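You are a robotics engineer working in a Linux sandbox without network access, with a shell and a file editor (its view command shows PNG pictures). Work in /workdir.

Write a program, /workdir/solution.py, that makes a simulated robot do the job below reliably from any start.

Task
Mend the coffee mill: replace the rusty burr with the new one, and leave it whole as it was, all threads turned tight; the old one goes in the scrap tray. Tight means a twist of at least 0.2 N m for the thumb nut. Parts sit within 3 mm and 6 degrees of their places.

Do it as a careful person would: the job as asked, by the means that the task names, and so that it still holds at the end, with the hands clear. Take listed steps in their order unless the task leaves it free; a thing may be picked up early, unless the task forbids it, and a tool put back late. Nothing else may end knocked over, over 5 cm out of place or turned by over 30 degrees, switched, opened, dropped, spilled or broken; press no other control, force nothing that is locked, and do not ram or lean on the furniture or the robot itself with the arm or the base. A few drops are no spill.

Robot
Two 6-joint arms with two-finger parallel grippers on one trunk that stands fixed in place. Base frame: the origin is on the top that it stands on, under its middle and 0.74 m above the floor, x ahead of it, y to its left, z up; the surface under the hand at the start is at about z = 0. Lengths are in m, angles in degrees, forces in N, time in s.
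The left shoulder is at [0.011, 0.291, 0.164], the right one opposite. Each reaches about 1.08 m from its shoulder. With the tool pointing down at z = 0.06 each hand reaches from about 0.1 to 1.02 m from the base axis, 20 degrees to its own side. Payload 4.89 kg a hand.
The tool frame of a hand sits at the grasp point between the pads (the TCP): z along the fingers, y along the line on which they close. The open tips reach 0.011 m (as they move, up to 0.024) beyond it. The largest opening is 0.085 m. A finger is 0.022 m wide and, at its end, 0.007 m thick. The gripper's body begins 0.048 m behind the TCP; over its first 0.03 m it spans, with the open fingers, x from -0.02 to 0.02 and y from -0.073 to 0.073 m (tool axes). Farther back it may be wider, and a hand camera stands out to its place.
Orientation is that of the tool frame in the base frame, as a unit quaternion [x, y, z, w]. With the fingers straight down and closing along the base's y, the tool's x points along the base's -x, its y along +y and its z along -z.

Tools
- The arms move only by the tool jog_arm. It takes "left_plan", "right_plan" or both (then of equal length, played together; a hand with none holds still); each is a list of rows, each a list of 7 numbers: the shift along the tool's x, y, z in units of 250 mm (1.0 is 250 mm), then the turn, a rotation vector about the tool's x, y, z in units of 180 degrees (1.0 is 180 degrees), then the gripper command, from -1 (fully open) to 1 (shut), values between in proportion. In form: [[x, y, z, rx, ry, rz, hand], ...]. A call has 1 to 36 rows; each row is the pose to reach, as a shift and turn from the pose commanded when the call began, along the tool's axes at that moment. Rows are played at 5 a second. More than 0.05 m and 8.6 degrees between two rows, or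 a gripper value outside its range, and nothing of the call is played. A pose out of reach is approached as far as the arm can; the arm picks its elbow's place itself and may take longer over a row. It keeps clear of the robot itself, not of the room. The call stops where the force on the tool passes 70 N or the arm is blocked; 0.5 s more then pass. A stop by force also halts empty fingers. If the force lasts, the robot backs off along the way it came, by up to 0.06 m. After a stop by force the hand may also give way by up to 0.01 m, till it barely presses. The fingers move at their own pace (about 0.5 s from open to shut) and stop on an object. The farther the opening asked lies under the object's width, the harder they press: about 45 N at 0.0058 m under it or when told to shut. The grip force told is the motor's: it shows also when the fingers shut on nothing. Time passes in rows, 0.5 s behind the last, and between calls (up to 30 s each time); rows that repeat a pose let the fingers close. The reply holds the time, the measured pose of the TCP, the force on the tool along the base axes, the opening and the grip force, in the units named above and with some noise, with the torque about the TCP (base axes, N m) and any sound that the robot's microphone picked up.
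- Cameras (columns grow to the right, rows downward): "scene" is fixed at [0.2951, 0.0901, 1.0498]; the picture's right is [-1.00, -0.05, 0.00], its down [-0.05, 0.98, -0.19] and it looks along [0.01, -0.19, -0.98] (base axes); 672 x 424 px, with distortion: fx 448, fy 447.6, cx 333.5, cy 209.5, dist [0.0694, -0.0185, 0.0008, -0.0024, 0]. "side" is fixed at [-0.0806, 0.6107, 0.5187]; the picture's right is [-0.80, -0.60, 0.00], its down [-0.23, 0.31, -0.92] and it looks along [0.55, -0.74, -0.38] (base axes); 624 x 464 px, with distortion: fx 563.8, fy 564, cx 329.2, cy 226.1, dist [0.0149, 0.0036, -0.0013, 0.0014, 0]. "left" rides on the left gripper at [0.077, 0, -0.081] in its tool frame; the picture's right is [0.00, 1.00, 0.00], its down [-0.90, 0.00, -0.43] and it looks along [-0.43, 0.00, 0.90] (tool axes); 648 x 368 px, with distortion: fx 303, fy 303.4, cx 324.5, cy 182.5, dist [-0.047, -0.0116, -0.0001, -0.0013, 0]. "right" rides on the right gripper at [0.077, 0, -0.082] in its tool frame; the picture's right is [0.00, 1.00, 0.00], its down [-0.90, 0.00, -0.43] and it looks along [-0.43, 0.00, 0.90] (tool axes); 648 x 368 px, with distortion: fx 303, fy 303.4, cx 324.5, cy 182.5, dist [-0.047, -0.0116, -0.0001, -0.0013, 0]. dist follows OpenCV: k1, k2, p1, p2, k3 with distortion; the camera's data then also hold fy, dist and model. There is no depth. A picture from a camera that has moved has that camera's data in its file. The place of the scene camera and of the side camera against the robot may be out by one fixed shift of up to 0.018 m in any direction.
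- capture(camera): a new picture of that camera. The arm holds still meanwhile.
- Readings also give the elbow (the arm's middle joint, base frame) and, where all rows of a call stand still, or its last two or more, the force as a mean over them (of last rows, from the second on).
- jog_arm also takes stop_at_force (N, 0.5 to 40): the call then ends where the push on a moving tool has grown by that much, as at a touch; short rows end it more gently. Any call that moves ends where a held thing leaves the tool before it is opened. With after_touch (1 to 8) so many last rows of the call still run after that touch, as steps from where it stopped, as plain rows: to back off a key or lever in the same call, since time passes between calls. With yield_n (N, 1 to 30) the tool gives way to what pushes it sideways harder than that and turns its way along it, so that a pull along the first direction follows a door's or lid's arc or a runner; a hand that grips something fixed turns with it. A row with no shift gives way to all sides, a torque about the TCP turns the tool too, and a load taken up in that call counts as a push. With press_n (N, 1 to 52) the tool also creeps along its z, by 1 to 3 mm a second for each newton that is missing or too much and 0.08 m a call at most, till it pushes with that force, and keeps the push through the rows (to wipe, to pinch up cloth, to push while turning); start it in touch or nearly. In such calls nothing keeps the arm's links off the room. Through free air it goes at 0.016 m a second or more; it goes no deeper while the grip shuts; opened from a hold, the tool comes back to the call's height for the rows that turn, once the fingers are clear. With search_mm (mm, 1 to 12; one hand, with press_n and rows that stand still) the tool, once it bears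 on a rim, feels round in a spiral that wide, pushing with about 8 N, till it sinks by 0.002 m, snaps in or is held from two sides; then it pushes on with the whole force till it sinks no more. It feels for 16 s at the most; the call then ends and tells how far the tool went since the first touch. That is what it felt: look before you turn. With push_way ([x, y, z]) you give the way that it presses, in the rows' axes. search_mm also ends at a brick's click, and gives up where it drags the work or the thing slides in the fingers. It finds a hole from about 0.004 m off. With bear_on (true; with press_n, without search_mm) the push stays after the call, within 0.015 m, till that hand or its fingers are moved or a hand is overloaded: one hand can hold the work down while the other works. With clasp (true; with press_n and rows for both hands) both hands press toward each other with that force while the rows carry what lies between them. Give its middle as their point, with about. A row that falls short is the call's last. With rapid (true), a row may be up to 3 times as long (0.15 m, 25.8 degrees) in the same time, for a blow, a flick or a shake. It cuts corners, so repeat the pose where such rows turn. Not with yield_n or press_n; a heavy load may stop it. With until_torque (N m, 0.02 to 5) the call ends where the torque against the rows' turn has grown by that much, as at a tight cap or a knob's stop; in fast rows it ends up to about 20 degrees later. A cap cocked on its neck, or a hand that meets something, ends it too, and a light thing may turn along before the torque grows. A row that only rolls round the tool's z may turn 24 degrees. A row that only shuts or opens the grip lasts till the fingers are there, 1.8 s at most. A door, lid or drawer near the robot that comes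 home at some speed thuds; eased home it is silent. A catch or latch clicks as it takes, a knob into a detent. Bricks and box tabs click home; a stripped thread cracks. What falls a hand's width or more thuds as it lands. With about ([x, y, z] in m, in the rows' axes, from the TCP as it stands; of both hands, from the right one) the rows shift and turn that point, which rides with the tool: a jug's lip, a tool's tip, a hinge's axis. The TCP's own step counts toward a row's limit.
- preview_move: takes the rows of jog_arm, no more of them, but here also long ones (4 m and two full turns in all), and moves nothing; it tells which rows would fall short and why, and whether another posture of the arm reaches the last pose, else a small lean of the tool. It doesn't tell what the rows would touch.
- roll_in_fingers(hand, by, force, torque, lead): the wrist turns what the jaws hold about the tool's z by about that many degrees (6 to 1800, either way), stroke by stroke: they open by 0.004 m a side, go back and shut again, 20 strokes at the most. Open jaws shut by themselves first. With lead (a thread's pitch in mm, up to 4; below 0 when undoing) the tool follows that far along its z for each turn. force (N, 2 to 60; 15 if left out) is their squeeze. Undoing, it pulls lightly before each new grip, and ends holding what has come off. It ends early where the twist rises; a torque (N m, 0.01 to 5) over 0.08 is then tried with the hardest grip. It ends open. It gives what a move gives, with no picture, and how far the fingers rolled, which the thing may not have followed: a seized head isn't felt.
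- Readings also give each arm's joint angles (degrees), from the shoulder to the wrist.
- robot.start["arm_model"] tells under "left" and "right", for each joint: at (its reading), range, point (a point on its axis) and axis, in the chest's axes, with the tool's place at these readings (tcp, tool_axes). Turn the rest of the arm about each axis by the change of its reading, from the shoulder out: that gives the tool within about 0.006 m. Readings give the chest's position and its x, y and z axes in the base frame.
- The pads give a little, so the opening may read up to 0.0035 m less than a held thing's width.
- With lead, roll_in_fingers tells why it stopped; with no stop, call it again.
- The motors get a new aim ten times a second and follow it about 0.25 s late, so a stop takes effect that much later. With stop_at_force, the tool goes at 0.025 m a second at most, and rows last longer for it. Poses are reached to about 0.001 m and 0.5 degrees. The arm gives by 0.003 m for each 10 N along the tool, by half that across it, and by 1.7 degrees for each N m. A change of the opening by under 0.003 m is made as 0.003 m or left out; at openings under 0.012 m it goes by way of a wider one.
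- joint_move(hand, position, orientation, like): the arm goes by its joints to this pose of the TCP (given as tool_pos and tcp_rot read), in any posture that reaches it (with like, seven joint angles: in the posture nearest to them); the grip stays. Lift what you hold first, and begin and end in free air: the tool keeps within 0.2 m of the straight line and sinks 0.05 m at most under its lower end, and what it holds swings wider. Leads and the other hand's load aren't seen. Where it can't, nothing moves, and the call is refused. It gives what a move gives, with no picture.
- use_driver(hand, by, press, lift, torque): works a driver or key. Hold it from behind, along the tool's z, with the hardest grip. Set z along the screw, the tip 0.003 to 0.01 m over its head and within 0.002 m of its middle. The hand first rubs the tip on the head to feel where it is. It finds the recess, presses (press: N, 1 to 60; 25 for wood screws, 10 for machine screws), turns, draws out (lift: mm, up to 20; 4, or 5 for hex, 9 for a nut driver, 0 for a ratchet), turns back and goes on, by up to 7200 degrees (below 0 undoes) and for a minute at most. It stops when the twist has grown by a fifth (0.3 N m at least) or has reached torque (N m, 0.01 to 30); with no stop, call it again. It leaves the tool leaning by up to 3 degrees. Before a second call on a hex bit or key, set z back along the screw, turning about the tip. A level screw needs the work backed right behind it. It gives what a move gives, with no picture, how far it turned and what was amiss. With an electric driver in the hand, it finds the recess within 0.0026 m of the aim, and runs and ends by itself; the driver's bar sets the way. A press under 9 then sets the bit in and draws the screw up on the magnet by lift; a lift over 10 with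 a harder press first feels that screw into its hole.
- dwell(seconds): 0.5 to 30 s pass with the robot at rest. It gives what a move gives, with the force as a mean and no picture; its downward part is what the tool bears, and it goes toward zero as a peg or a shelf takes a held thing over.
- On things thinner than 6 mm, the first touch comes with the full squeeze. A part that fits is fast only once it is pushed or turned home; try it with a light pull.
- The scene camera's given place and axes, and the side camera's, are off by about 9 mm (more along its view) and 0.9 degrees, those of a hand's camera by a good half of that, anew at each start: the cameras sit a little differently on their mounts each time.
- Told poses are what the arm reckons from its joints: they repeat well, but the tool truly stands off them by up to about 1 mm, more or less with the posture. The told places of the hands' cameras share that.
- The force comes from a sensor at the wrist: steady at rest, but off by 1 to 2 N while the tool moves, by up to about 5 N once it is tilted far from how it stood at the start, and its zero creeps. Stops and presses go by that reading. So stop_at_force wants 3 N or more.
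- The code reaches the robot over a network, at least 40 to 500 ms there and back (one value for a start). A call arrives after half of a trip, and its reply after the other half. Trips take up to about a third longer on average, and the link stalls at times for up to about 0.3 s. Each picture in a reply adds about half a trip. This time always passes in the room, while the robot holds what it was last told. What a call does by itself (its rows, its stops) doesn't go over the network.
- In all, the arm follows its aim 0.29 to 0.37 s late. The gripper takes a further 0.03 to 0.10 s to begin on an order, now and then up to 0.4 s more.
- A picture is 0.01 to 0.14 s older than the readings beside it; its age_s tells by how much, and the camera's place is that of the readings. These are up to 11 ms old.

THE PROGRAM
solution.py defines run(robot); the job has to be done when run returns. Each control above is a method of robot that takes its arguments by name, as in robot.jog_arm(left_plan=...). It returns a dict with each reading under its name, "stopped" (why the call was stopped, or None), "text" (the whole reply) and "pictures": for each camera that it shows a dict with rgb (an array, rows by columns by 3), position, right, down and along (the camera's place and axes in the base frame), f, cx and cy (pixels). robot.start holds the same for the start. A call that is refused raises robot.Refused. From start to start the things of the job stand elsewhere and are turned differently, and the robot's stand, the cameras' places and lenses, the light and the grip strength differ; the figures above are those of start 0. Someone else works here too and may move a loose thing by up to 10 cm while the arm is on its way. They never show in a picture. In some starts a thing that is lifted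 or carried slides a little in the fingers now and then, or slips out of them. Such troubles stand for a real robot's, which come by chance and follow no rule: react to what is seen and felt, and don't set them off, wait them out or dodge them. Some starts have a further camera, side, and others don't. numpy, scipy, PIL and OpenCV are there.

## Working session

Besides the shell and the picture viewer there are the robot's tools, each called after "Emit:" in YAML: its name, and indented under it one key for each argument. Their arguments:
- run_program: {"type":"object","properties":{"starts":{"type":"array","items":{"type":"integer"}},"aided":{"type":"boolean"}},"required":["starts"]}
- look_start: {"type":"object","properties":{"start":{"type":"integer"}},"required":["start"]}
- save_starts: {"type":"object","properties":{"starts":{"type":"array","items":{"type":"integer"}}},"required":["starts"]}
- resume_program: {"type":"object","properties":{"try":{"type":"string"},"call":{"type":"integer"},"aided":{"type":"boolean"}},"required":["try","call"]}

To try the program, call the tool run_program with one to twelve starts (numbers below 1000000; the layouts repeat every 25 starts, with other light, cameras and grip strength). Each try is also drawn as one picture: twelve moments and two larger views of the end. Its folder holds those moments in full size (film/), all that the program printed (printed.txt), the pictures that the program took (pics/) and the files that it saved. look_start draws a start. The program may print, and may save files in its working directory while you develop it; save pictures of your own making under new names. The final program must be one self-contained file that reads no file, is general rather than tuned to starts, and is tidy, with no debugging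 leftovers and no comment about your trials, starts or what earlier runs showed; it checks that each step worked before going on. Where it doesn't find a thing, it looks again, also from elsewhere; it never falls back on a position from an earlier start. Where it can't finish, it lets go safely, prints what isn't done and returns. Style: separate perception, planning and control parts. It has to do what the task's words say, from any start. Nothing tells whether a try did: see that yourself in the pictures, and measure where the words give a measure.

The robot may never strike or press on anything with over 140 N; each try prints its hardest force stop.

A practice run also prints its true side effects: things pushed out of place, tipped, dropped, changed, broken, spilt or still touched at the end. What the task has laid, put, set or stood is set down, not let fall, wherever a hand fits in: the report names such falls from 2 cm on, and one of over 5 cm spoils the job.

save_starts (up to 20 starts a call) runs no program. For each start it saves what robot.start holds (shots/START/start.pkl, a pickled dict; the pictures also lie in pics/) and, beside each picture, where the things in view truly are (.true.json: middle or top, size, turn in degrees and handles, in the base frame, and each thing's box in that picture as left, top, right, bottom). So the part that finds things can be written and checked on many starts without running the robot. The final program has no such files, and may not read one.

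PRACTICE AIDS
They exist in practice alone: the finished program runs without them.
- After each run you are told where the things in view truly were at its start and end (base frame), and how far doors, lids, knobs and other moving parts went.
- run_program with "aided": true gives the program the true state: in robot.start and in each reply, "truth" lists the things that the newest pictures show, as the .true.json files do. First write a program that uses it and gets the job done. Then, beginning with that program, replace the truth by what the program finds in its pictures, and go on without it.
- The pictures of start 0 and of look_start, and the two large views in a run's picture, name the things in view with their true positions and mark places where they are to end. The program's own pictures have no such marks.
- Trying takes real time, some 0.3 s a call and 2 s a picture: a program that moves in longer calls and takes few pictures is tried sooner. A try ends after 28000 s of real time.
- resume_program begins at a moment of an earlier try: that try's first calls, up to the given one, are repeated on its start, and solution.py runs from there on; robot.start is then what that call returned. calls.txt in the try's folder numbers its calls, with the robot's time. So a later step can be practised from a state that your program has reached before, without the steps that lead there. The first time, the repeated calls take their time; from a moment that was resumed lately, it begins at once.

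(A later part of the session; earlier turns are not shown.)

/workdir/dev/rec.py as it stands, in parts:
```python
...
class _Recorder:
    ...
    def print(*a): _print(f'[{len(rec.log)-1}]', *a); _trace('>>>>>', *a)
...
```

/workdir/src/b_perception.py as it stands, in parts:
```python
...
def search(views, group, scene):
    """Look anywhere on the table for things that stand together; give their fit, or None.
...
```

```bash
cd /workdir; sed -n 281,560p src/b_perception.py
```

```text
PATTERNS = {
    BOX: [("wood", True, band(0.047, 0.058, 0.084)), ("table", False, band(0.0, 0.058, 0.084)),
          ("grey", False, band(0.02, 0.058, 0.084)), ("wood", False, band(0.10, 0.11, 0.05))],
    COVER: [("brass", True, band(0.02, 0.04, 0.011)), ("brass", False, band(0.052, 0.06, 0.009))],
    HOPPER: [("black", True, band(0.024, 0.04, 0.05)), ("black", False, band(0.055, 0.065, 0.04))],
    CRANK: [("wood", True, band(0.0, 0.009, 0.028) + (KNOB_X, 0, 0)),
            ("wood", False, band(0.022, 0.028, 0.025) + (KNOB_X, 0, 0)),
            ("grey", True, np.linspace((-0.01, 0, 0.006), (0.06, 0, 0.006), 30)),
            ("dark", True, band(0.0, 0.002, 0.014))],
    NUT: [("brass", True, band(0.0, 0.011, 0.012)), ("brass", False, band(0.022, 0.028, 0.012))],
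    NEW_BURR: [("dark", True, band(0.0, 0.002, 0.028)), ("grey", True, band(0.006, 0.009, 0.028)),
               ("grey", False, band(0.018, 0.03, 0.015)), ("table", True, band(0.028, 0.04, 0.01))],
    OLD_BURR: [("rust", True, band(0.007, 0.014, 0.02)), ("rust", False, band(0.027, 0.033, 0.012))],
    TRAY: [("red", True, band(0.0, 0.05, 0.02)), ("red", False, band(0.09, 0.1, 0.02))],
    LEAFLET: [("paper", True, strip(-0.090, (-0.205, 0.205), 0.011)),
              ("paper", False, strip(-0.112, (-0.205, 0.205), 0.0)),
              ("table", False, strip(-0.086, (0.16, 0.20), 0.018)),
              ("table", False, strip(-0.086, (-0.16, -0.20), 0.018)),
              ("paper", False, strip(-0.092, (0.225, 0.26), 0.007)),
              ("paper", False, strip(-0.092, (-0.225, -0.26), 0.007))],
}

# What a part looks like however it lies: a patch of one of some shades round a point of it,
# with a radius that the patch fills and one that it does not reach.
PATCHES = {NUT: (["brass"], (0, 0, 0.010), 0.009, 0.021),
           CRANK: (["wood"], (KNOB_X, 0, 0.022), 0.009, 0.024),
           COVER: (["brass"], (0, 0, 0.012), 0.025, 0.054),
           HOPPER: (["black"], (0, 0, 0.032), 0.032, 0.058),
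           OLD_BURR: (["rust"], (0, 0, 0.015), 0.012, 0.026),
           NEW_BURR: (["busy", "grey"], (0, 0, 0.015), 0.013, 0.026)}


class TableMap:
    """Views laid over a grid on the table, to look for a thing by its pattern of colours."""

    def __init__(self, views, scene, cell, middle=(0.4, 0.0), reach=(0.5, 0.7)):
        self.cell = cell
        xs, ys = (np.arange(m - r, m + r, cell) for m, r in zip(middle, reach))
        self.grid = np.stack(np.meshgrid(xs, ys, [0.0]), axis=-1)[:, :, 0]
        self.views = [(view, view.shades(), view.clear_pixels(scene)) for view in views]

    def layer(self, shade, z):
        """At height z over each cell: the sum of a shade over the views, and their number."""
        return sum(sample(np.dstack([shades[shade] * clear, clear]), view.project(self.grid + z * UP))
                   for view, shades, clear in self.views)

    def mean_over(self, layer, points):
        cells = np.round(points[:, :2] / self.cell).astype(int)
        half = np.abs(cells).max(axis=0)
        kernel = np.zeros(2 * half[::-1] + 1, np.float32)
        np.add.at(kernel, tuple((cells + half).T[::-1]), 1 / len(cells))
        return np.moveaxis(cv2.filter2D(layer, -1, kernel, borderType=cv2.BORDER_CONSTANT), -1, 0)

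    def candidates(self, pattern, yaws=(0,)):
        """The best places for a pattern, each as its score and a pose."""
        layers = [self.layer(shade, points[0, 2]) for shade, _, points in pattern]
        best, best_yaw = np.zeros((2, *self.grid.shape[:2]))
        enough = 0.7 * min(len(self.views), 3)
        for yaw in yaws:
            score = 1.0
            for layer, (_, wanted, points) in zip(layers, pattern):
                total, seen = self.mean_over(layer, points @ turn(z=yaw).T)
                score = score * np.clip(total / np.maximum(seen + 0.1, enough) if wanted
                                        else 1 - (total + 0.05) / (seen + 0.1), 0, 1)
            best_yaw[score > best] = yaw
            best = np.maximum(best, score)
        peaks = np.argwhere((best > 0.06) & (best == ndimage.maximum_filter(best, 15)))
        peaks = sorted(map(tuple, peaks), key=lambda cell: -best[cell])[:4]
        return [(best[cell], standing(*self.grid[cell][:2], best_yaw[cell])) for cell in peaks]


def search(views, group, scene):
    """Look anywhere on the table for things that stand together; give their fit, or None.

    group holds their poses relative to the first one, and scene what else is known.
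    """
    first = next(iter(group))
    pattern = list(PATTERNS[first])
    if first is BOX and COVER in group:
        pattern += [(shade, wanted, points + COVER.seat * UP)
                    for shade, wanted, points in PATTERNS[COVER]]
    coarse = {CRANK: range(0, 360, 6), LEAFLET: range(-60, 61, 2)}.get(first, (0,))
    fine = {BOX: range(-45, 45, 9), TRAY: range(-90, 90, 10)}.get(first, (0,))
    cell = 0.002 if first in (NEW_BURR, OLD_BURR, NUT, CRANK) else 0.005
    masks = {thing: pose for thing, pose in scene.items() if thing is not TRAY}
    best, best_merit = None, 0.0
    for score, pose in TableMap(views, masks, cell).candidates(pattern, coarse):
        shown = max(view.sees(pose.apply(pattern[0][2]), masks).mean() for view in views)
        if score > best_merit and shown > 0.35:
            poses = {thing: pose @ place for thing, place in group.items()}
            fit = settle(views, poses, scene, 3 * cell, fine)
            if fit.support() > 0.3 and score * fit.support() > best_merit:
                best, best_merit = fit, score * fit.support()
    return best


def fit_fallen(views, thing, scene, place):
    """Fit a part that lies any way up near a place on a level surface, maybe propped on a rim."""
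    middle, reach = Pose(PATCHES[thing][1]), 0.012
    if thing.is_round:
        turns = [turn(z=yaw) @ turn(y=tilt) for tilt in np.linspace(0, 180, 9)
                 for yaw in (range(0, 360, 20) if 0 < tilt < 180 else (0,))]
    else:
        turns = [turn(z=yaw) @ turn(y=pitch) @ turn(x=roll) for yaw in range(0, 360, 5)
                 for pitch, roll in ((0, 0), (0, -90), (0, 90), (0, 180), (-14, 180))]
    guesses = [{thing: place @ thing.resting(R, middle.p)} for R in turns]

    def afloat(pose):
        return pose.apply(thing.corners)[:, 2].min() - place.p[2]

    def refine(pose, propped=False):
        def arrange(v):
            new = (pose @ middle @ Pose(R=turn(*v[3:])) @ middle.inverse()).shifted(v[:3])
            return {thing: new if propped else new.raised(-afloat(new))}
        spread = (0.005, 0.005, 0.005, 10, 10, 1e-3 if thing.is_round else 5)
        return fit_edges(views, arrange, spread, scene, 6.0)

    def merit(fit):
        return fit.support() - min(40 * abs(afloat(fit.poses[thing])), 0.12)

    fits = [refine(guess[thing], True) for guess in rank_guesses(views, guesses, scene, reach)[:6]]
    fits += [refine(fit.poses[thing]) for fit in fits]
    best = max(fits, key=merit).poses[thing]
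    return max(refine(best), refine(best, True), key=merit)


class Observer:
    """Keeps the poses of the things up to date from the views it is given."""

    SURE, FAIR, LIKELY, FAINT = 0.7, 0.58, 0.45, 0.36

    def __init__(self):
        self.world = {}
        self.stack = list(STACK)

    def company(self, thing):
        """The things that go wherever this one goes, the one that bears them first."""
        return [BOX, *self.stack] if thing is BOX or thing in self.stack else [thing]

    def around(self, views, things):
        return {t: pose for t, pose in {**self.world, **views[-1].load}.items() if t not in things}

    def find(self, views, thing, least=LIKELY):
        """Look for an upright thing where it was, then anywhere; tell whether it was found."""
        company = self.company(thing)
        lead = company[0]
        before = {t: self.world.get(t, Pose(t.seat * UP * (t is not lead))) for t in company}
        rigid = {t: pose for t, pose in before.items() if t is lead or t is not CRANK}
        fit = settle(views, rigid, self.around(views, rigid)) if lead in self.world else None
        if not fit or fit.support() < self.SURE:
            group = {t: before[lead].inverse() @ pose for t, pose in rigid.items()}
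            other = search(views, group, self.around(views, company))
            if other and (not fit or other.support() > fit.support() + 0.15):
                fit = other
        if not fit or fit.support() < least:
            return False
        yaw = wrap(fit.poses[lead].yaw - before[lead].yaw, lead.symmetry)
        self.world.update(moved(before, *(fit.poses[lead].p - before[lead].p), yaw))
        return thing is not CRANK or lead is CRANK or self.find_crank_on_shaft(views)

    def refresh(self, view, but=()):
        """Follow whatever else stands in plain view."""
        for thing, pose in list(self.world.items()):
            if thing not in but and thing not in self.stack and pose.tilt < 1:
                top = pose.apply(thing.corners * [1, 1, 0] + thing.corners.mean(axis=0) * UP)
                if view.sees(top, self.around([view], [TRAY, *self.company(thing)])).mean() > 0.8:
                    self.find([view], thing, self.FAIR)

    def likely_places(self, views, thing, scene):
        """Places on the table and on the mill where something like the part shows, best first."""
        shades, middle, inner, outer = PATCHES[thing]
        table = TableMap(views, scene, 0.003)
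        mill = TableMap(views, {}, 0.003, scene[BOX].p, (0.11, 0.11))
        floors = [0.0, BOX_TOP, BOX_TOP + 0.013] + [COVER.seat + 0.01] * (HOPPER in self.stack)
        options, places = [], []
        for floor, shade in itertools.product(floors, shades):
            z = floor + middle[2]
            pattern = [(shade, True, band(0, inner, z)), (shade, False, band(outer, outer + 0.008, z))]
            options += [(score, place.raised(floor))
                        for score, place in (mill if floor else table).candidates(pattern)]
        for score, place in sorted(options, key=lambda option: -option[0]):
            if score > 0.15 and all(np.linalg.norm(place.p - other.p) > 0.01 for other in places):
                places.append(place)
        return places[:6]

    def find_fallen(self, views, thing, least):
        """Look for a part that may lie any way up; tell whether two views agree on it."""
        scene, fits = {**self.around(views, [thing, TRAY]), ROBOT_FEET: Pose()}, []
        for place in self.likely_places(views, thing, scene):
            fits.append(fit_fallen(views, thing, scene, place))
            if fits[-1].confirmed() > self.SURE:
                break
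        if not any(fit.confirmed() > least for fit in fits):
            return False
        pose = max(fits, key=Fit.confirmed).poses[thing]
        self.world[thing] = level(pose) if pose.tilt < 8 else pose
        return True

    def find_on_shaft(self, views, thing):
        """Tell whether a dropped part has fallen on to the shaft, and note it there."""
        if not self.find(views, BOX):
            return False
        seated = self.world[BOX].raised(thing.seat + THREAD_LENGTH * (thing is NUT))
        if thing is CRANK:
            found = self.find_crank_on_shaft(views, 0.5)
        else:
            fit = settle(views, {thing: seated}, self.around(views, [thing]), 0.002)
            found = fit.support() > self.LIKELY and gap(fit.poses[thing], seated) < 0.003
            if found:
                self.world[thing] = seated
        if found:
            self.stack.append(thing)
        return found

    def find_crank_on_shaft(self, views, least=0.35):
        """Measure which way the crank points; without the nut it droops on the shaft."""
        droop = 0.0 if NUT in self.stack else CRANK_DROOP
        seated = self.world[BOX] @ Pose((CRANK.seat + 0.0002 * droop) * UP, turn(y=droop))
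        fit = settle(views, {CRANK: seated}, self.around(views, [CRANK]), 0.003, range(0, 360, 4))
        knob = fit.poses[CRANK].apply([KNOB_X, 0, 0]) - seated.p
        yaw = np.degrees(np.arctan2(knob[1], knob[0])) - seated.yaw
        if fit.support() > least:
            self.world.update(moved({CRANK: seated}, 0, 0, 0, yaw))
        return fit.support() > least

    def sight_mill(self, view):
        """The mill as a camera sees it whose place on the tool is not known well; or None."""
        body = {t: self.world[t] for t in (BOX, HOPPER, COVER, NUT)}
        fit = settle([view], body, {}, 0.025, heights=np.linspace(-0.016, 0.016, 5))
        return fit.poses[BOX] if fit.support() > 0.5 else None

    def calibrate(self, views, sightings):
        """The camera's true place on the tool, from views of the whole mill; or None."""
        mount = views[0].mount
        rows = [np.hstack([np.eye(3)[:, :2], -view.camera.R]) for view in views]
        rows.append(np.hstack([np.zeros((3, 2)), 0.1 * np.eye(3)]))
        x, y, *shift = np.linalg.lstsq(np.vstack(rows), np.ravel([a.p for a in sightings] + [0 * UP]),
                                       rcond=None)[0]
        mill = {t: standing(x, y, sightings[-1].yaw, t.seat) for t in (BOX, *self.stack)}
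        self.world.update(mill)
        for view in views:
            view.mount = mount @ Pose(shift)
        if not self.find_crank_on_shaft(views[:2]):
            return None

        def arrange(values):
            crank = moved({CRANK: self.world[CRANK]}, 0, 0, 0, values[3])
            return moved({**mill, **crank}, values[0], values[1], 0, values[2])

        fit = fit_edges(views, arrange, [0.005, 0.005, 3, 3, 0.005, 0.005, 0.005, 0.4, 0.4, 0.4],
                        remount=lambda values: mount @ Pose(shift + values[4:7], turn(*values[7:])))
        self.world.update(fit.poses)
        return views[0].mount if fit.support(BOX, COVER) > 0.75 else None

    def find_load(self, view):
        """The pose of the held part in the tool's frame, or None if it does not show well."""
        (thing, pose), = view.load.items()
        hold, pads = view.tool.inverse() @ pose, Pose(0.017 * UP)
        sag = 4.0 if thing in (CRANK, COVER, HOPPER) else 0.7

        def fit_from(x, z):
            def arrange(v):
                slip = Pose(v[:3] + (x, 0, z), turn(*v[3:]))
                return {thing: view.tool @ pads @ slip @ pads.inverse() @ hold}
            return fit_edges([view], arrange, (0.002, 0.0005, 0.001, 0.5, sag, 1), self.world, 8.0)

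        fit = fit_from(0, 0)
        if fit.support() < self.FAIR:
            starts = itertools.product((-0.004, 0, 0.004), (0, 0.004))
            fit = max((fit_from(*start) for start in starts), key=Fit.support)
        return view.tool.inverse() @ fit.poses[thing] if fit.support() > self.FAIR else None
```

```bash
cd /workdir; cat src/c_planning.py
```

```text
# ======================================================================================
# Planning
# ======================================================================================

def ball_row(a, b, radius, count):
    """Balls (x, y, z, radius) along the line from a to b; a and b may be rows of points."""
    a, b = np.asarray(a, float)[..., None, :], np.asarray(b, float)[..., None, :]
    centres = a + (b - a) * np.linspace(0, 1, count)[:, None]
    return np.concatenate([centres, np.full(centres.shape[:-1] + (1,), radius)], axis=-1)


MAST = np.vstack([ball_row((0, 0, 0.02), (0, 0, 0.08), 0.055, 3),
                  ball_row((0.05, 0, 0.11), (-0.12, 0, 0.11), 0.035, 6),
                  ball_row((0, 0, 0.11), (-0.165, 0, 0.77), 0.03, 20),
                  ball_row((-0.11, -0.06, 0.89), (-0.11, 0.06, 0.89), 0.07, 3)])


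def gripper_balls(opening):
    """Balls in the tool's frame that cover the gripper and its camera, but for the fingers."""
    balls = [(0, 0, -0.072, 0.026), (0, 0, -0.110, 0.042), (0, 0, -0.145, 0.042),
             (0.085, 0, -0.095, 0.032), (0.06, 0, -0.13, 0.025)]
    for s in (-1, 1):
        balls += [(0, s * (opening / 2 + 0.020), tip_reach(opening) - 0.052, 0.018),
                  (0, s * 0.028, -0.070, 0.024), (0, s * 0.055, -0.068, 0.020)]
    return np.array(balls)


def finger_balls(opening):
    finger = [(x, 0.004, back, 0.0048) for x in (-0.007, 0.007) for back in (0.004, 0.013)]
    return np.array([(x, s * (opening / 2 + y), tip_reach(opening) - back, radius) for s in (-1, 1)
                     for x, y, back, radius in finger + [(0, 0.007, 0.028, 0.013)]])


class Kinematics:
    """One arm in its elbow-up posture: joint angles and link places for poses of the tool."""

    UPPER_ARM, FOREARM, WRIST_LINK, HAND = 0.425, 0.392, 0.100, 0.242
    SHOULDER_OFFSET, WRIST_OFFSET = 0.138, 0.134

    def __init__(self, start, side):
        model = start["arm_model"][side]
        self.base = np.array(start["chest position"]) + model["point"][0]
        self.inward = 1.0 if side == "right" else -1.0
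        self.limits = np.delete(np.array(model["range"]), 2, axis=0)

    def solve(self, poses):
        """Joint angles (nan where out of reach) and balls that cover the links, per pose."""
        p, R = np.array([a.p for a in poses]), np.array([a.R for a in poses])
        x, z = R[:, :, 0], R[:, :, 2]
        wrist = p - self.HAND * z
        d = wrist - self.base
        with np.errstate(invalid="ignore"):
            heading = (np.arctan2(d[:, 1], d[:, 0])
                       - np.arcsin(self.inward * self.WRIST_OFFSET / np.hypot(d[:, 0], d[:, 1])))
            ahead = np.stack([np.cos(heading), np.sin(heading), 0 * heading], 1)
            left = np.cross(UP, ahead)
            link = unit(np.cross(z, left))
            knuckle = wrist - self.WRIST_LINK * link
            out, high = np.sum((knuckle - self.base) * ahead, 1), knuckle[:, 2] - self.base[2]
            bend = np.arccos((out ** 2 + high ** 2 - self.UPPER_ARM ** 2 - self.FOREARM ** 2)
                             / (2 * self.UPPER_ARM * self.FOREARM))
            bend[np.sum(d * ahead, 1) < 0.09] = np.nan
            flex = np.arccos(self.inward * np.sum(z * left, 1))
        lift = np.arctan2(out, high) - np.arctan2(self.FOREARM * np.sin(bend),
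                                                  self.UPPER_ARM + self.FOREARM * np.cos(bend))
        dip = np.arctan2(-link[:, 2], np.sum(link * ahead, 1))
        roll = self.inward * np.arctan2(np.sum(np.cross(x, link) * z, 1), -np.sum(x * link, 1))
        joints = np.degrees(np.stack([self.inward * heading, lift, bend, lift + bend - dip,
                                      flex, roll], 1))
        side = self.inward * left
        base = self.base + 0 * side
        elbow = base + self.UPPER_ARM * (np.sin(lift)[:, None] * ahead + np.cos(lift)[:, None] * UP)
        offset = self.SHOULDER_OFFSET * side
        cuff = knuckle - self.WRIST_OFFSET * side
        balls = np.concatenate([
            ball_row(base * [1, 1, 0], base, 0.072, 4),
            ball_row(base, base + offset, 0.068, 4),
            ball_row(base + offset, elbow + offset, 0.055, 10),
            ball_row(elbow + offset, elbow, 0.068, 4),
            ball_row(elbow, cuff, 0.046, 10),
            ball_row(cuff - 0.015 * side, knuckle, 0.046, 4),
            ball_row(knuckle - 0.02 * link, wrist, 0.046, 4),
            ball_row(wrist - 0.02 * z, wrist + 0.07 * z, 0.046, 3)], axis=1)
        return joints, balls

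    def slack(self, joints):
        """Degrees left to the nearest joint limit or to a stretched elbow or wrist."""
        low, high = self.limits.T.copy()
        low[2], low[4], high[4] = 20.0, 15.0, 165.0
        return np.nan_to_num(np.minimum(joints - low, high - joints).min(axis=1), nan=-1.0)

    def fold(self, pose):
        """The way from an upright pose to one over the base, with the shoulder off the work."""
        heading, roll = self.inward * self.solve([pose])[0][0, [0, 5]]
        now = np.array([*(turn(z=-heading) @ (pose.p - self.base)), heading, roll])
        end = np.array([0.14, self.inward * self.WRIST_OFFSET, 0.46, self.inward * 72.0, 0.0])
        count = int(np.ceil(np.linalg.norm((end - now) / [0.035, 0.035, 0.035, 5.0, 4.0]))) + 2
        return [Pose(self.base + turn(z=s[3]) @ s[:3], tool_axes(s[3] - s[4]))
                for s in np.linspace(now, end, count + 1)[1:]]


def split_axes(R):
    """The tool's yaw and the lean (a rotation vector about its own x and y) that remains."""
    yaw = Pose(R=R @ FINGERS_DOWN).yaw
    return yaw, rotation_vector(tool_axes(yaw).T @ R)


def line(start, goal, step=0.04, winding=0):
    """Poses from just after start to goal; winding adds whole turns about the vertical."""
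    (yaw0, lean0), (yaw1, lean1) = split_axes(start.R), split_axes(goal.R)
    swing = wrap(yaw1 - yaw0) + 360.0 * winding
    angle = np.hypot(swing, np.linalg.norm(lean1 - lean0))
    count = max(1, int(np.ceil(max(np.linalg.norm(goal.p - start.p) / step, angle / 7.5))))
    return [Pose(start.p + s * (goal.p - start.p),
                 tool_axes(yaw0 + s * swing) @ turn(*(lean0 + s * (lean1 - lean0))))
            for s in np.arange(1, count + 1) / count]


@dataclass(eq=False)
class Grip:
    """A way to hold a part: the tool's pose in the part's frame, and the fingers' openings."""
    tool: Pose
    width: float
    opening: float
    rest: Pose = field(default_factory=Pose)    # how the part lies when it is set down
    play: float = 0.0                           # by what share the width may turn out otherwise


def pinches(height, width, opening, leans=(0,), yaws=range(0, 360, 15), frame=Pose()):
    """Grips across the z axis of a frame on the part, with pads that come down to height."""
    grips = []
    for yaw, lean in itertools.product(yaws, leans):
        R = tool_axes(yaw, lean)
        pad = R @ [0, 0, tip_reach(width) - 0.005]
        below_pad = PAD_HALF_WIDTH * abs(R[2, 0]) + 0.005 * abs(R[2, 2])
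        grips.append(Grip(frame @ Pose(UP * (height + below_pad) - pad, R), width, opening))
    return grips


def corner_grips(height, width, opening, radii=(0.0,), leans=(41.0,)):
    """Leaning grips with the pads' lower corners; they keep the hand's body away from the shaft."""
    grips = []
    for yaw, radius, lean in itertools.product(range(0, 360, 15), radii, leans):
        R = tool_axes(yaw, lean)
        corner = R @ [-np.sign(lean) * PAD_HALF_WIDTH, radius, tip_reach(width)]
        grips.append(Grip(Pose(UP * height - corner, R), width, opening))
    return grips


def going_round(thing, grips):
    """Those of the grips in which the open fingers are clear of the part."""
    balls = finger_balls(grips[0].opening)
    return [grip for grip in grips
            if all(np.all(solid.distance(grip.tool.apply(balls[:, :3])) > balls[:, 3])
                   for solid in thing.solids)]


KNOB = Pose((KNOB_X, 0, 0))
RIM = (-0.0405, 0.0405)
ALL_ROUND = range(-175, 180, 10)
ALONG_BAR = (70, 90, 110, 250, 270, 290)

# The proper grips, with which a part comes off the shaft and goes on to it.
GRIPS = {NUT: pinches(0.002, 0.027, 0.046),
         CRANK: pinches(0.002, 0.026, 0.046, yaws=(0, 180)),
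         COVER: pinches(0.0205, 0.024, 0.044),
         HOPPER: corner_grips(0.0388, 0.0053, 0.015, RIM),
         OLD_BURR: corner_grips(0.0015, 0.0365, 0.042),
         NEW_BURR: corner_grips(0.0015, 0.0365, 0.042)}
KNOB_GRIPS = pinches(0.017, 0.027, 0.05, frame=KNOB)
# Kinds of grip for a part that has fallen over or stands where no proper grip reaches it.
MAKESHIFT_GRIPS = {
    NUT: [pinches(0.002, 0.027, 0.041, ALL_ROUND)],
    CRANK: [pinches(0.002, 0.026, 0.04, range(-30, 31, 15), (0, 180)),
            pinches(-0.007, 0.014, 0.028, ALL_ROUND, (0, 180), Pose(0.007 * UP, turn(x=90))),
            going_round(CRANK, pinches(0.0125, 0.026, 0.04, ALL_ROUND, ALONG_BAR, KNOB))],
    COVER: [pinches(0.0205, 0.024, 0.04, range(-45, 46, 15)),
            pinches(-0.0065, 0.074, MAX_OPENING, range(-75, 76, 10), frame=Pose(R=turn(y=180)))],
    HOPPER: [corner_grips(0.0388, 0.0053, 0.017, RIM, (-54, -41, -28, 28, 41, 54)),
             pinches(0.002, 0.056, 0.072, range(85, 276, 10))],
    OLD_BURR: [pinches(0.001, 0.0365, 0.05, ALL_ROUND)],
    NEW_BURR: [pinches(0.001, 0.0365, 0.05, ALL_ROUND)]}
# The size of a part, or of the crank's knob, that is small enough to be gripped from any side.
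LUMPS = {NUT: 0.027, CRANK: 0.032, OLD_BURR: 0.036, NEW_BURR: 0.036}
# The tilts from which a part that is let go tips on to its foot, and on to its side.
TILTS = {NUT: (30, 90), CRANK: (20, 100), COVER: (50, 145), HOPPER: (20, 95),
         OLD_BURR: (30, 120), NEW_BURR: (30, 120)}


def ease(R):
    """How well the hand fits over a level surface with the tool's axes R, from 0 to 1."""
    camera_up, skew, fingers_up = np.degrees(np.arcsin(np.clip(R[2], -1, 1)))
    return ramp(fingers_up, -10, -50) * ramp(camera_up, -55, -15) * ramp(abs(skew), 40, 0)


def rightings(thing, R, grips):
    """The grips that bring a part with axes R nearer to standing, each with what it gains."""
    safe, on_side = TILTS[thing]
    gains = {tilt: 1 - 0.4 * tilt / safe for tilt in range(0, safe + 1, 10)}
    if Pose(R=R).tilt > on_side + 25:
        gains[on_side] = 0.3
    options = []
    for grip in grips:
        axis = grip.tool.R[:, 1] if thing.is_round else unit(KNOB.p)
        rests = [(turn(*(s * tilt * axis)), gains[tilt]) for tilt in gains for s in (-1, 1)]
        merits = [gain * ease(rest @ grip.tool.R) for rest, gain in rests]
        rest = thing.resting(rests[np.argmax(merits)][0])
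        options.append((max(merits) * ease(R @ grip.tool.R), replace(grip, rest=rest, play=0.15)))
    return options


def makeshift_moves(thing, R):
    """Kinds of grip on a part with axes R that right it or at least move it, with their gains."""
    def shifts(grips, play):
        return [(0.01 * ease(R @ grip.tool.R), replace(grip, rest=thing.resting(R), play=play))
                for grip in grips]

    kinds = []
    for grips in MAKESHIFT_GRIPS[thing]:
        grips = [grip for grip in grips if ease(R @ grip.tool.R)]
        kinds.append(rightings(thing, R, grips) + shifts(grips, 0.15))
    if thing in LUMPS:
        width, middle = LUMPS[thing], Pose(PATCHES[thing][1], R.T)
        grips = pinches(-0.007, width, width + 0.014, range(-40, 41, 20), frame=middle)
        kinds.append(shifts(going_round(thing, grips), 0.35))
    return [[option for option in kind if option[0]] for kind in kinds if kind]


def is_on_mill(pose):
    return pose.p[2] > BOX_TOP - 0.01


class Planner:
    """Chooses poses and routes that keep an arm and its load clear of everything known."""

    GOOD, LEAST = 0.025, 0.004
    HOVER = 0.06
    BACK_OFF = Pose(-HOVER * UP)
    EASY_REACH = 0.48

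    def __init__(self, start, world, hands):
        self.world, self.hands = world, hands
        self.arms = {hand.side: Kinematics(start, hand.side) for hand in hands}
        self.bad_spots, self.failed_grips = [], []

    def body(self, side, poses, opening):
        """Per pose: the joint angles and the balls of the links, the gripper and the fingers."""
        p, R = np.array([a.p for a in poses]), np.array([a.R for a in poses])

        def placed(balls):
            result = np.repeat(balls[None], len(poses), axis=0)
            result[..., :3] = balls[:, :3] @ R.transpose(0, 2, 1) + p[:, None]
            return result

        return (*self.arms[side].solve(poses), placed(gripper_balls(opening)),
                placed(finger_balls(opening)))

    def robot_balls(self, hand):
        """The mast and the other arm."""
        other = next(h for h in self.hands if h is not hand)
        parts = self.body(other.side, [other.pose], other.opening)[1:]
        balls = np.vstack([MAST] + [part[0] for part in parts])
        return balls[np.isfinite(balls).all(axis=1)]

    def distance(self, balls, ignore=()):
        """The distance of each ball from the nearest thing; the tray's walls always count."""
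        nearest = np.full(balls.shape[:-1], 0.2)
        for thing, pose in self.world.items():
            if thing in ignore and thing is not TRAY:
                continue
            local = pose.inverse().apply(balls[..., :3])
            near = np.all((local > thing.corners.min(0) - 0.15)
                          & (local < thing.corners.max(0) + 0.15), axis=-1)
            for solid in TRAY_WALLS if thing in ignore else thing.solids:
                away = solid.distance(local[near]) - balls[near][:, 3]
                nearest[near] = np.minimum(nearest[near], away)
        return nearest

    def far_limit(self):
        """How far ahead the room is known to be free: the leaflet stands before the wall."""
        if LEAFLET not in self.world:
            return np.inf
        return self.world[LEAFLET].apply(LEAFLET.corners)[:, 0].max() + 0.03

    def check(self, hand, poses, opening, touching=()):
        """Clearance and joint angles at each pose.

        Naming things in touching means close work: the hand and its load may come up to
        those things and to the table, and the fingers need little room elsewhere.
        """
        def apart(a, b):
            between = np.linalg.norm(a[:, :, None, :3] - b[:, None, :, :3], axis=-1)
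            return (between - a[:, :, None, 3] - b[:, None, :, 3]).min(axis=(1, 2))

        def over_table(balls):
            return (balls[..., 2] - balls[..., 3]).min(axis=1)

        joints, links, gripper, tips = self.body(hand.side, poses, opening)
        moving = np.concatenate([links[:, 5:], gripper], axis=1)
        off_table = np.sign(over_table(tips) + 0.0015)
        if hand.load:
            points = np.array([(pose @ hand.hold).apply(hand.load.corners[::3]) for pose in poses])
            tips = np.concatenate([tips, np.insert(points, 3, 0.001, axis=-1)], axis=1)
        robot = self.robot_balls(hand)[None]
        rooms = [self.distance(links[:, 5:]).min(axis=1),
                 self.distance(gripper, touching).min(axis=1),
                 self.distance(tips, touching).min(axis=1) * (4 if touching else 1),
                 off_table if touching else over_table(tips),
                 over_table(moving),
                 apart(np.concatenate([moving, tips[:, ::5]], axis=1), robot) - 0.008,
                 apart(moving[:, 31:], links[:, :18]) - 0.008,
                 apart(gripper, links[:, 22:33]),
                 (self.far_limit() - moving[..., 0] - moving[..., 3]).min(axis=1)]
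        room = np.nan_to_num(np.min(rooms, axis=0), nan=-1.0)
        return np.where(self.arms[hand.side].slack(joints) > 1.0, room, -1.0), joints

    def rate(self, hand, poses, opening, touching=(), lift=0.0):
        """How well each pose can be taken and left straight upward: 1 at best, 0 if not at all."""
        room, slack = np.full(len(poses), np.inf), np.full(len(poses), np.inf)
        for height in np.linspace(0, lift, 1 + int(np.ceil(lift / 0.061))):
            there, joints = self.check(hand, [a.raised(height) for a in poses], opening, touching)
            room = np.minimum(room, there)
            slack = np.minimum(slack, self.arms[hand.side].slack(joints))
        return ramp(room, self.LEAST, 0.035) * ramp(slack, 0, 25)

    def choose(self, hand, poses, merits, opening):
        """The index of the best pose that has a clear way to it, and that way."""
        joints = self.arms[hand.side].solve([hand.pose, *poses])[0]
        travel = np.nan_to_num(np.abs(joints[1:] - joints[0])).max(axis=1)
        merits = merits * (1 - travel / 800)
        for _ in range(10):
            best = int(np.argmax(merits))
            if merits[best] <= 0:
                break
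            path = self.route(hand, poses[best], opening)
            if path:
                return best, path
            alike = np.nan_to_num(np.abs(joints[1:] - joints[best + 1])).max(axis=1) < 25
            merits = merits * np.where(alike, 0.3, 1.0)
            merits[best] = 0
        raise NoWay(f"the {hand.side} arm has no clear way")

    def route(self, hand, goal, opening):
        """The first roomy way to goal, else the roomiest that is clear; or None."""
        start, best, best_room = hand.pose, None, -1.0
        ends = self.check(hand, [start, goal], opening)[0]
        for path in self.ways(start, goal, self.arms[hand.side].base):
            joints = self.arms[hand.side].solve([start] + path)[0]
            if not np.all(np.abs(np.diff(joints, axis=0)) < 60):
                continue
            room = self.check(hand, path, opening)[0]
            for end, end_room in zip((start, goal), ends):
                near = [np.linalg.norm(a.p - end.p) < 0.06 or gap(a, end) < 0.01 for a in path]
                if -0.01 < end_room < self.GOOD:
                    room[np.array(near) & (room >= end_room - 0.001)] = self.GOOD
            if room.min() >= self.GOOD:
                return path
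            if room.min() > best_room:
                best, best_room = path, room.min()
        return best if best_room >= self.LEAST else None

    def ways(self, start, goal, base):
        """Ways to goal: straight, then over the things, then also drawn toward an easy reach."""
        def eased(pose, pull):
            out = (pose.apply(-Kinematics.HAND * UP) - base) * [1, 1, 0]
            return pose.shifted(pull * (self.EASY_REACH * unit(out) - out))

        windings, lowest = (0, 1, -1), max(start.p[2], goal.p[2])
        heights = [lowest] + [z for z in (0.22, 0.27, 0.33, 0.41) if z > lowest + 0.02]
        detours = ((0.0, 0.0), (0.5, 0.0), (0.0, 0.08), (0.5, 0.16), (1.0, 0.08))
        for winding in windings:
            yield line(start, goal, winding=winding)
        for (pull, bow), height, winding in itertools.product(detours, heights, windings):
            a, b = start.raised(height - start.p[2]), goal.raised(height - goal.p[2])
            across = [a] + line(a, b, 0.025 if pull or bow else 0.04, winding)
            ahead = bow * np.sin(np.linspace(0, np.pi, len(across)))
            stations = [start, *(eased(pose, pull).shifted((x, 0, 0))
                                 for pose, x in zip(across, ahead)), goal]
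            yield [pose for u, v in zip(stations, stations[1:]) for pose in line(u, v, 0.041)
                   if not (np.allclose(u.p, v.p) and np.allclose(u.R, v.R))] or [goal]

    def free_spots(self, hand, thing):
        """Poses on the table for a part, best first: roomy, near the mill and within easy reach."""
        feet = [pose.apply(t.corners)[:, :2] for t, pose in self.world.items()]
        feet += [arm.base[None, :2] for arm in self.arms.values()]
        table = cv2.convexHull(np.vstack(feet).astype(np.float32))
        mill, base = self.world[BOX], self.arms[hand.side].base
        yaws = (0,) if thing.is_round else range(0, 360, 45)
        spots = [standing(x, y, yaw) for x in np.arange(0.14, 0.57, 0.03)
                 for y in np.arange(-0.36, 0.37, 0.03) for yaw in yaws
                 if cv2.pointPolygonTest(table, (x, y), True) > 0
                 and all(gap(standing(x, y), bad) > 0.1 for bad in self.bad_spots)]

        def room_at(points, ignore):
            return self.distance(np.insert(points, 3, 0.0, axis=-1), ignore).min(axis=1)

        points = np.array([spot.apply(thing.corners[::5]) for spot in spots])
        room = room_at(points, [thing])
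        on_mill = [t for t, pose in self.world.items() if gap(pose, mill) < 0.01]
        tracks = np.array([np.linspace(mill.p, spot.p, 8) for spot in spots])
        reach = np.array([np.linalg.norm((spot.p - base)[:2]) for spot in spots])
        cost = (np.array([gap(spot, mill) for spot in spots]) + 6 * np.maximum(0.06 - room, 0)
                + 0.1 * ramp(room_at(tracks, [thing, *on_mill]), 0.05, 0.0)
                + 4 * np.maximum(np.abs(reach - self.EASY_REACH) - 0.12, 0)
                + 2 * np.maximum(0.16 - points[..., 0].min(axis=1), 0))
        if NEW_BURR in self.world and NEW_BURR not in (thing, *on_mill):
            cost += [3 * max(0.2 - gap(spot, self.world[NEW_BURR]), 0) for spot in spots]
        return [spots[i] for i in np.argsort(cost) if room[i] > 0.02]

    def parking(self, hand, thing, grip):
        """Poses in which a part can be set down from a grip and taken up again, and their merits."""
        spots = self.free_spots(hand, thing)[:30 if thing.is_round else 200]
        if not spots:
            raise NoWay(f"there is no room for the {thing.name}")
        turns = range(0, 360, 20) if thing.is_round else (-grip.rest.yaw,)
        places = [spot @ standing(0, 0, yaw) @ grip.rest for spot in spots for yaw in turns]

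        def rate(tool, lift=self.HOVER):
            return self.rate(hand, [place @ tool for place in places], grip.opening, [thing], lift)

        merits = rate(grip.tool) * np.repeat(np.linspace(1.0, 0.7, len(spots)), len(turns))
        if grip in GRIPS[thing]:
            return places, merits
        if grip.rest.tilt > TILTS[thing][0] + 1:
            moves = sum(makeshift_moves(thing, grip.rest.R), [])
            next_time = rate(max(moves, key=lambda move: move[0])[1].tool)
        else:
            next_time = np.repeat([self.rate_grips(hand, thing, a).max() for a in spots], len(turns))
        return places, merits * rate(grip.tool @ self.BACK_OFF, 0.0) * (0.03 + next_time)

    def rate_grips(self, hand, thing, pose, grips=None):
        """How well each grip, by default each proper one, lifts a part clear from this pose."""
        grips = grips or GRIPS[thing]
        poses = [pose @ grip.tool for grip in grips]
        lift = max(SHAFT_TOP + 0.022 - pose.p[2], 0.05) if is_on_mill(pose) else self.HOVER
        touching = [thing] + [t for t, place in self.world.items()
                              if gap(place, pose) < (0.09 if t is TRAY else 0.005)]
        merits = self.rate(hand, poses, grips[0].opening, touching, lift)
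        for bad in self.failed_grips:
            merits *= [0.2 if gap(a, bad) < 0.02 and np.sum(a.R * bad.R) > 2.5 else 1 for a in poses]
        return merits

    def makeshift_grip(self, hand, thing):
        """The grip that best brings a part toward standing within easy reach; or None."""
        pose, options = self.world[thing], []
        for kind in makeshift_moves(thing, pose.R):
            gains, grips = zip(*kind)
            options += zip(gains * self.rate_grips(hand, thing, pose, grips), grips)
        grips = [grip for merit, grip in sorted(options, key=lambda option: -option[0]) if merit]
        for grip in grips[:6] + grips[6::max(1, len(grips) // 12)]:
            hover = pose @ grip.tool @ self.BACK_OFF
            if self.route(hand, hover, grip.opening) and self.parking(hand, thing, grip)[1].any():
                return grip
        return None

    def elbow_room(self, thing):
        """How far a part is from the nearest other thing."""
        points = self.world[thing].apply(thing.corners)
        return self.distance(np.insert(points, 3, 0.0, axis=-1), [thing]).min()

    def viewpoints(self, hand, point, heights, eyes, sought):
        """Poses whose camera has a clear view of a point from beside the eyes, and their merits."""
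        poses = []
        for height, yaw in itertools.product(heights, range(0, 360, 20)):
            R = turn(z=yaw) @ hand.pose.R if hand.load else tool_axes(yaw)
            camera = Pose(height * UP, R) @ hand.mount
            aim = camera.p + camera.R[:, 2] * (point[2] - camera.p[2]) / camera.R[2, 2]
            poses.append(Pose(height * UP + point - aim, R))
        places = np.array([(pose @ hand.mount).p for pose in poses])
        merits = self.rate(hand, poses, hand.opening if hand.load else MAX_OPENING)
        merits *= ramp(places[:, 2], 0.7, 0.2)
        for eye in eyes:
            merits *= ramp(np.linalg.norm(unit(places - point) - unit(eye - point), axis=1), 0, 0.65)
        for thing, pose in self.world.items():
            back = pose.inverse()
            for solid in thing.solids if thing not in sought else ():
                entry = solid.entry(back.apply(point + 0.03 * UP), back.apply(places), 0.0)
                merits *= np.where(entry > 1, 1.0, 0.3)
        return poses, merits
```

```bash
cd /workdir; cat dev/fc.py | head -60; python3 - <<'E'
import re,numpy as np
T=[];F=[]
for f in ('/tmp/o1.txt','/tmp/o2.txt'):
    for l in open(f):
        m=re.search(r'seen (\d)',l)
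        if not m: continue
        seen=int(m.group(1))
        c=re.findall(r'\((\d\.\d+) (\d\.\d+) d(\d+)\)',l)
        t=[float(b) for a,b,d in c if int(d)<=5]
        if t: T.append((max(t),seen,l.split()[1]))
        F+=[(float(b),l.split()[1],int(d)) for a,b,d in c if int(d)>25]
print(len(T),len(F))
print(sorted(T)[:25])
print(sorted(F)[::-1][:15])
E
```

```text
exec(open('/workdir/dev/base.py').read())
def case(f):
    c=pickle.load(open(f,'rb')); o=Observer(); o.world.update({BYNAME[n]:Pose(*p) for n,p in c['world'].items()}); o.stack[:]=[BYNAME[n] for n in c['stack']]
    return o,[View(p,Pose(*t),Pose(*m),0.085) for p,t,m in c['views']],BYNAME[c['name']],c['truth']
def mid(th): return (th.corners.max(0)+th.corners.min(0))/2
def main(pats,verbose):
    global fit_fallen
    ff=fit_fallen; ims=[];lab=[]
    for f in sorted(glob.glob('/tmp/fc/*.pkl')):
        if not any(p in f for p in pats): continue
        o,vs,th,tr=case(f); c=np.array(tr['centre']); L=[]
        def fit_fallen(*a):
            r=ff(*a); P=r.poses[th]; L.append(f'({r.support():.2f} {r.confirmed():.2f} d{np.linalg.norm(P.apply(mid(th))-c)*1e3:.0f})'); return r
        seen=sum(bool(v.sees(c[None],o.around(vs,[th,TRAY]))[0]) for v in vs); t=time.time(); r=o.find_fallen(vs,th,0.36); P=o.world.get(th)
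        e=np.round((P.apply(mid(th))-c)*1e3) if r else None
        ok=(np.linalg.norm(e)<5 and abs(P.tilt-tr['tilt'])<13) if r else seen<2
        if verbose or not ok: print('ok ' if ok else 'BAD',f[8:-4],th.name,'seen',seen,'t',tr['tilt'],'->',(e.tolist(),round(P.tilt)) if r else None,*L,f'{time.time()-t:.0f}s',flush=True)
        if r and (verbose>1 or not ok):
            for v in vs: ims.append(overlay(v,{th:P},{BOX:o.world[BOX]},size=200,pad=20)); lab.append(f[8:-4])
    if ims: sheet(ims,9,labels=lab)
if __name__=='__main__': main(sys.argv[2:] or [''],int(sys.argv[1]))
109 295
[(0.0, 0, '016_25_81'), (0.09, 1, '016_31_155'), (0.27, 2, '017_24_182'), (0.3, 2, '018_31_445'), (0.32, 1, '018_31_343'), (0.36, 1, '018_31_419'), (0.4, 3, '015_7_161'), (0.41, 1, '018_25_81'), (0.42, 2, '016_26_144'), (0.47, 1, '018_31_395'), (0.49, 3, '015_7_210'), (0.5, 1, '018_31_407'), (0.5, 2, '016_27_57'), (0.5, 2, '017_7_46'), (0.52, 3, '015_7_143'), (0.52, 3, '015_7_149'), (0.54, 3, '018_31_389'), (0.55, 2, '016_27_86'), (0.55, 2, '018_31_163'), (0.55, 3, '016_34_71'), (0.56, 2, '018_27_122'), (0.57, 2, '018_31_319'), (0.57, 3, '016_34_77'), (0.59, 2, '018_27_62'), (0.59, 3, '018_27_50')]
[(0.43, '016_31_143', 211), (0.36, '018_31_407', 155), (0.34, '016_35_154', 358), (0.33, '012_4_116', 133), (0.33, '012_4_116', 123), (0.32, '018_31_355', 215), (0.32, '018_31_325', 240), (0.32, '018_31_157', 255), (0.31, '018_31_401', 186), (0.3, '016_26_161', 110), (0.29, '018_31_401', 236), (0.29, '016_35_134', 250), (0.29, '016_27_86', 96), (0.28, '018_26_133', 268), (0.28, '016_35_134', 246)]
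```

```bash
cd /workdir; cat dev/rec.py; cat dev/drop.py; cat dev/tr.sh; ls runs | tail -30
```

```text
import pickle as _pickle, time as _time
_T = []
def _trace(*a): _T.append(' '.join(map(str, a)))
_print = print
class _Recorder:
    def __init__(self, robot):
        self._robot, self.start, self.Refused = robot, robot.start, robot.Refused
        self.log = [('start', {}, robot.start)]
    def __getattr__(self, name):
        def call(**kw):
            import sys
            f = sys._getframe(1); chain = []
            while f: chain.append(f.f_code.co_name); f = f.f_back
            chain = [c for c in chain[::-1] if c not in ('attempt', 'jog', 'follow', 'picture', 'look', 'run', '<module>', '_run_code', '_run_module_as_main', 'wrapped')]
            r = getattr(self._robot, name)(**kw)
            self.log.append((name, kw, dict(r, chain=chain)))
            if name == 'jog_arm':
                h = 'left' if 'left_plan' in kw else 'right'
                ex = [l[:110] for l in r['text'].split('\n') if not l.startswith(('left_', 'right_', 'chest', 'time', 'left joints', 'right joints', 'head pan'))]
                _trace(len(self.log)-1, '/'.join(chain), 't', r['time'], h[0], r[h+'_tool_pos'], 'F', r[h+'_wrist_force'], 'Tz', r[h+'_ft_torque'][2], 'w', r[h+'_gripper_width'], 'g', r[h+'_grasp_force'], 'q6', r[h+'_joint angles'][-1], *ex)
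            else: _trace(len(self.log)-1, '/'.join(chain), name)
            return r
        return call
def _wrap(cls, name, after):
    if not hasattr(cls, name): return
    old = getattr(cls, name)
    def wrapped(self, *a, **k):
        t = _time.process_time(); out = old(self, *a, **k); after(self, a, out, _time.process_time()-t); return out
    setattr(cls, name, wrapped)
def _cmp(th, P):
    T = TRUTH(next(r for n, k, r in REC.log[::-1] if r['pictures']))
    s = f'{np.round(P.p, 4).tolist()} y{P.yaw:.1f} t{P.tilt:.1f}'
    if th in T: s += f' ERR {np.round((P.p-T[th].p)*1000, 1).tolist()} y{wrap(P.yaw-T[th].yaw, th.symmetry):.1f} truetilt {T[th].ttilt}'
    return s
def _state(self):
    r = next(r for n, k, r in REC.log[::-1] if r['pictures'])
    r['world'] = {t.name: (p.p.copy(), p.R.copy()) for t, p in self.world.items()}; r['stack'] = [t.name for t in self.stack]
    return r
def _f(self, a, out, dt):
    th = self.company(a[1])[0]; r = _state(self); v = a[0][-1]
    r['mount'] = (v.mount.p, v.mount.R); r['load'] = {t.name: (p.p, p.R) for t, p in v.load.items()}
    _trace('      find', a[1].name, out, f'u{_U[0]:.2f}', _cmp(th, self.world[th]) if th in self.world else '', f'{dt:.1f}s'); _U[0] = 0
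def _fl(self, a, out, dt):
    v = a[0]; (th, P), = v.load.items(); r = _state(self); r['mount'] = (v.mount.p, v.mount.R); r['load'] = {th.name: (P.p, P.R)}
    if out:
        Q = v.tool @ out; d = P.inverse() @ Q
        _trace('      load', th.name, f'u{_U[0]:.2f} slip', np.round(v.tool.R.T @ (Q.p-P.p)*1000, 1).tolist(), np.round(v.tool.R.T @ P.R @ rotation_vector(d.R), 1).tolist(), _cmp(th, Q))
    else: _trace('      load', th.name, f'u{_U[0]:.2f} NONE', _cmp(th, P))
    _U[0] = 0
_U = [0]
_run = run
def run(robot):
    global print, fit_edges
    rec = _Recorder(robot)
    globals()['REC'] = rec
    def print(*a): _print(f'[{len(rec.log)-1}]', *a); _trace('>>>>>', *a)
    _fe = fit_edges
    def fit_edges(*a, **k):
        f = _fe(*a, **k); _U[0] = max(_U[0], f.support()); return f
    _wrap(Observer, 'find', _f); _wrap(Observer, 'find_load', _fl)
    _wrap(Observer, 'find_crank_on_shaft', lambda s, a, out, dt: (_state(s), _trace('      crank', out, f'u{_U[0]:.2f}', _cmp(CRANK, s.world[CRANK]), f'{dt:.1f}s'), _U.__setitem__(0, 0)))
    _wrap(Observer, 'find_fallen', lambda s, a, out, dt: (_state(s), _trace('      fallen', a[1].name, out, f'u{_U[0]:.2f}', _cmp(a[1], s.world[a[1]]) if a[1] in s.world else '', f'{dt:.1f}s'), _U.__setitem__(0, 0)))
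    _wrap(Observer, 'find_on_shaft', lambda s, a, out, dt: (_state(s), _trace('      onshaft', a[1].name, out, f'u{_U[0]:.2f}', f'{dt:.1f}s'), _U.__setitem__(0, 0)))
    try: _run(rec)
    finally:
        open('trace.txt', 'w').write('\n'.join(_T)+'\n')
        log = []
        for n, kw, r in rec.log:
            r = dict(r); r['pictures'] = {c: dict(p, rgb=cv2.imencode('.png', p['rgb'])[1].tobytes()) for c, p in r['pictures'].items()}
            log.append((n, kw, r))
        for i in range(0, len(log), 40): _pickle.dump(log[i:i+40], open(f'log{i//40:02d}.pkl', 'wb'))
def TRUTH(r):
    names = {'coffee mill box': BOX, 'new burr': NEW_BURR, 'rusty burr': OLD_BURR, 'mill hopper': HOPPER, 'hopper cover': COVER, 'mill crank': CRANK, 'thumb nut': NUT, 'scrap tray': TRAY, 'leaflet': LEAFLET}
    W = {}
    for t in r.get('truth', []):
        th = names.get(t['name'])
        if th is None: continue
        if 'centre' not in t: W.setdefault(th, standing(*t['top'][:2], t['yaw'])).ttilt = 0; continue
        P = standing(*t['centre'][:2], t['yaw'] + (90 if th is LEAFLET else 0), t['centre'][2] - t['size'][2]/2)
        if th is CRANK: P = P @ Pose((-0.042, 0, 0))
        P.ttilt = t['tilt']; W[th] = P
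    return W

_DROPS = {}
def _plan_drops(robot):
    seed = int(abs(robot.start['left_tool_pos'][0]*1e4) + abs(robot.start['right_tool_pos'][1]*1e4) + robot.start['pictures']['left']['f']*10)
    rng = np.random.default_rng(seed); globals()['_RNG'] = rng
    for th in rng.choice(DROP_THINGS, DROP_COUNT, replace=False): _DROPS[th] = int(rng.integers(1, 3)) if th not in (NEW_BURR, OLD_BURR) else 1
_co = Worker.carry_over
def _carry_over(self, places, merits, lift=0.06):
    hand = self.hand; th = hand.load
    _DROPS[th] = _DROPS.get(th, 0) - 1
    if _DROPS[th] != 0: return _co(self, places, merits, lift)
    hovers = [place.raised(lift) @ hand.hold.inverse() for place in places]
    i, path = self.planner.choose(hand, hovers, merits, hand.opening)
    k = int(_RNG.integers(1, max(2, len(path) - 1)))
    if gap(hand.pose @ hand.hold, self.world[BOX]) < 0.01 and _RNG.random() < 0.35:
        d = unit((path[-1].p - hand.pose.p) * [1, 1, 0]); hand.slide(hand.pose.shifted(d * _RNG.uniform(0.008, 0.05)))
    else: hand.follow(path[:k], rest=0)
    hand.follow(line(hand.pose, hand.pose @ Pose(R=turn(*_RNG.uniform(-9, 9, 2)))), rest=0)
    hand.load = None; hand.set_opening(min(hand.grip.opening + 0.02, 0.085)); hand.stand_still(); hand.load = th
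    print('HARNESS drop', th.name, np.round(hand.pose.p, 3))
    hand.set_opening(0.0)
    hand.load = None; hand.dropped = th; raise Setback('harness')
Worker.carry_over = _carry_over
_run0 = run
def run(robot): _plan_drops(robot); _run0(robot)
DROP_THINGS, DROP_COUNT = [NUT, CRANK, COVER, HOPPER, OLD_BURR, NEW_BURR], 3
#!/bin/bash
# tr.sh run from to
awk -v a=$2 -v b=$3 '/^[0-9]/{n=$1} n>=a && n<=b' /workdir/runs/$1/trace.txt | grep -v " capture$" | grep -v "${4:-xxxx}" | sed -E 's/^([0-9]+) ([a-z_]+\/)*([a-z_]+\/[a-z_]+) t [0-9.]+/\1 \3/; s/stopped in row/STOP/; s/\(left hand\): the force on the tool changed.*//; s/ q6 [-0-9.]+//; s/the left tool went since the first touch/went/; s/ [0-9.]+s$//; s/      /  /' | cut -c1-170
015_start22
015_start23
015_start24
015_start4
015_start7
015_start8
016_start25
016_start26
016_start27
016_start31
016_start34
016_start35
017_start101
017_start102
017_start106
017_start109
017_start110
017_start112
017_start114
017_start115
017_start116
017_start117
017_start24
017_start7
018_start25
018_start26
018_start27
018_start31
018_start34
018_start35
```

```bash
cd /workdir; for r in runs/017_* runs/018_*; do echo -n "$(basename $r): "; grep -E "tighten_nut|run_nut_down" $r/trace.txt | sed -E 's/.*\/(tighten_nut|run_nut_down)\/([a-z_\/]+) t .* Tz ([-0-9.e]+) w ([0-9.]+) g ([0-9.]+) q6 ([-0-9.]+).*/\1 \2 \3 \6/' | awk '$1=="tighten_nut"{ if($2=="stand_still") printf "|z%.2f ",$3; else if ($2=="set_opening") printf "g%.2f ",$3; else printf "%.2f ",$3}'; echo; done; grep -n "tighten_nut" runs/017_start102/trace.txt | head -3 | cut -c1-60
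```

```text
017_start101: 0.04 |z0.04 g0.03 0.26 0.26 0.20 0.11 0.04 -0.08 0.29 0.36 0.41 
017_start102: 0.00 |z-0.01 g0.00 0.26 0.29 0.30 0.22 0.17 0.09 0.00 -0.08 0.36 
017_start106: -0.02 |z-0.02 g-0.02 0.29 0.36 0.00 |z-0.01 g0.02 0.33 0.40 
017_start109: 0.00 |z0.01 g0.01 0.25 0.35 0.33 0.43 
017_start110: 0.00 |z0.02 g0.02 0.29 0.28 0.21 0.16 0.07 0.01 -0.12 0.30 0.39 
017_start112: 0.00 |z0.00 g0.05 0.24 0.31 0.38 0.00 |z0.00 g-0.03 0.29 0.35 0.42 
017_start114: 0.03 |z0.03 g0.03 0.39 0.35 0.52 
017_start115: -0.01 |z-0.02 g-0.01 0.05 0.09 0.13 0.16 0.19 0.22 0.29 0.36 
017_start116: 0.03 |z0.02 g0.17 0.33 0.34 0.45 
017_start117: -0.02 |z-0.02 g0.03 0.23 0.31 0.48 
017_start24: 0.00 |z0.00 g0.04 0.40 
017_start7: 0.00 |z-0.01 g-0.01 0.00 0.10 0.28 0.36 
018_start25: 0.02 |z0.02 g0.02 0.31 0.38 0.32 0.27 0.20 0.12 0.06 -0.04 0.37 0.47 
018_start26: 0.02 |z0.02 g-0.06 0.37 0.42 
018_start27: -0.02 |z-0.02 g0.04 0.37 
018_start31: 
018_start34: 0.01 |z0.01 g-0.01 0.43 
018_start35: 0.01 |z0.01 g0.00 0.07 -0.05 0.15 0.20 0.25 0.29 0.35 0.41 
300:195 do_up_nut/screw_nut_home/tighten_nut/roll t 430.9 l 
301:196 do_up_nut/screw_nut_home/tighten_nut/stand_still t 4
302:197 do_up_nut/screw_nut_home/tighten_nut/set_opening t 4
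```

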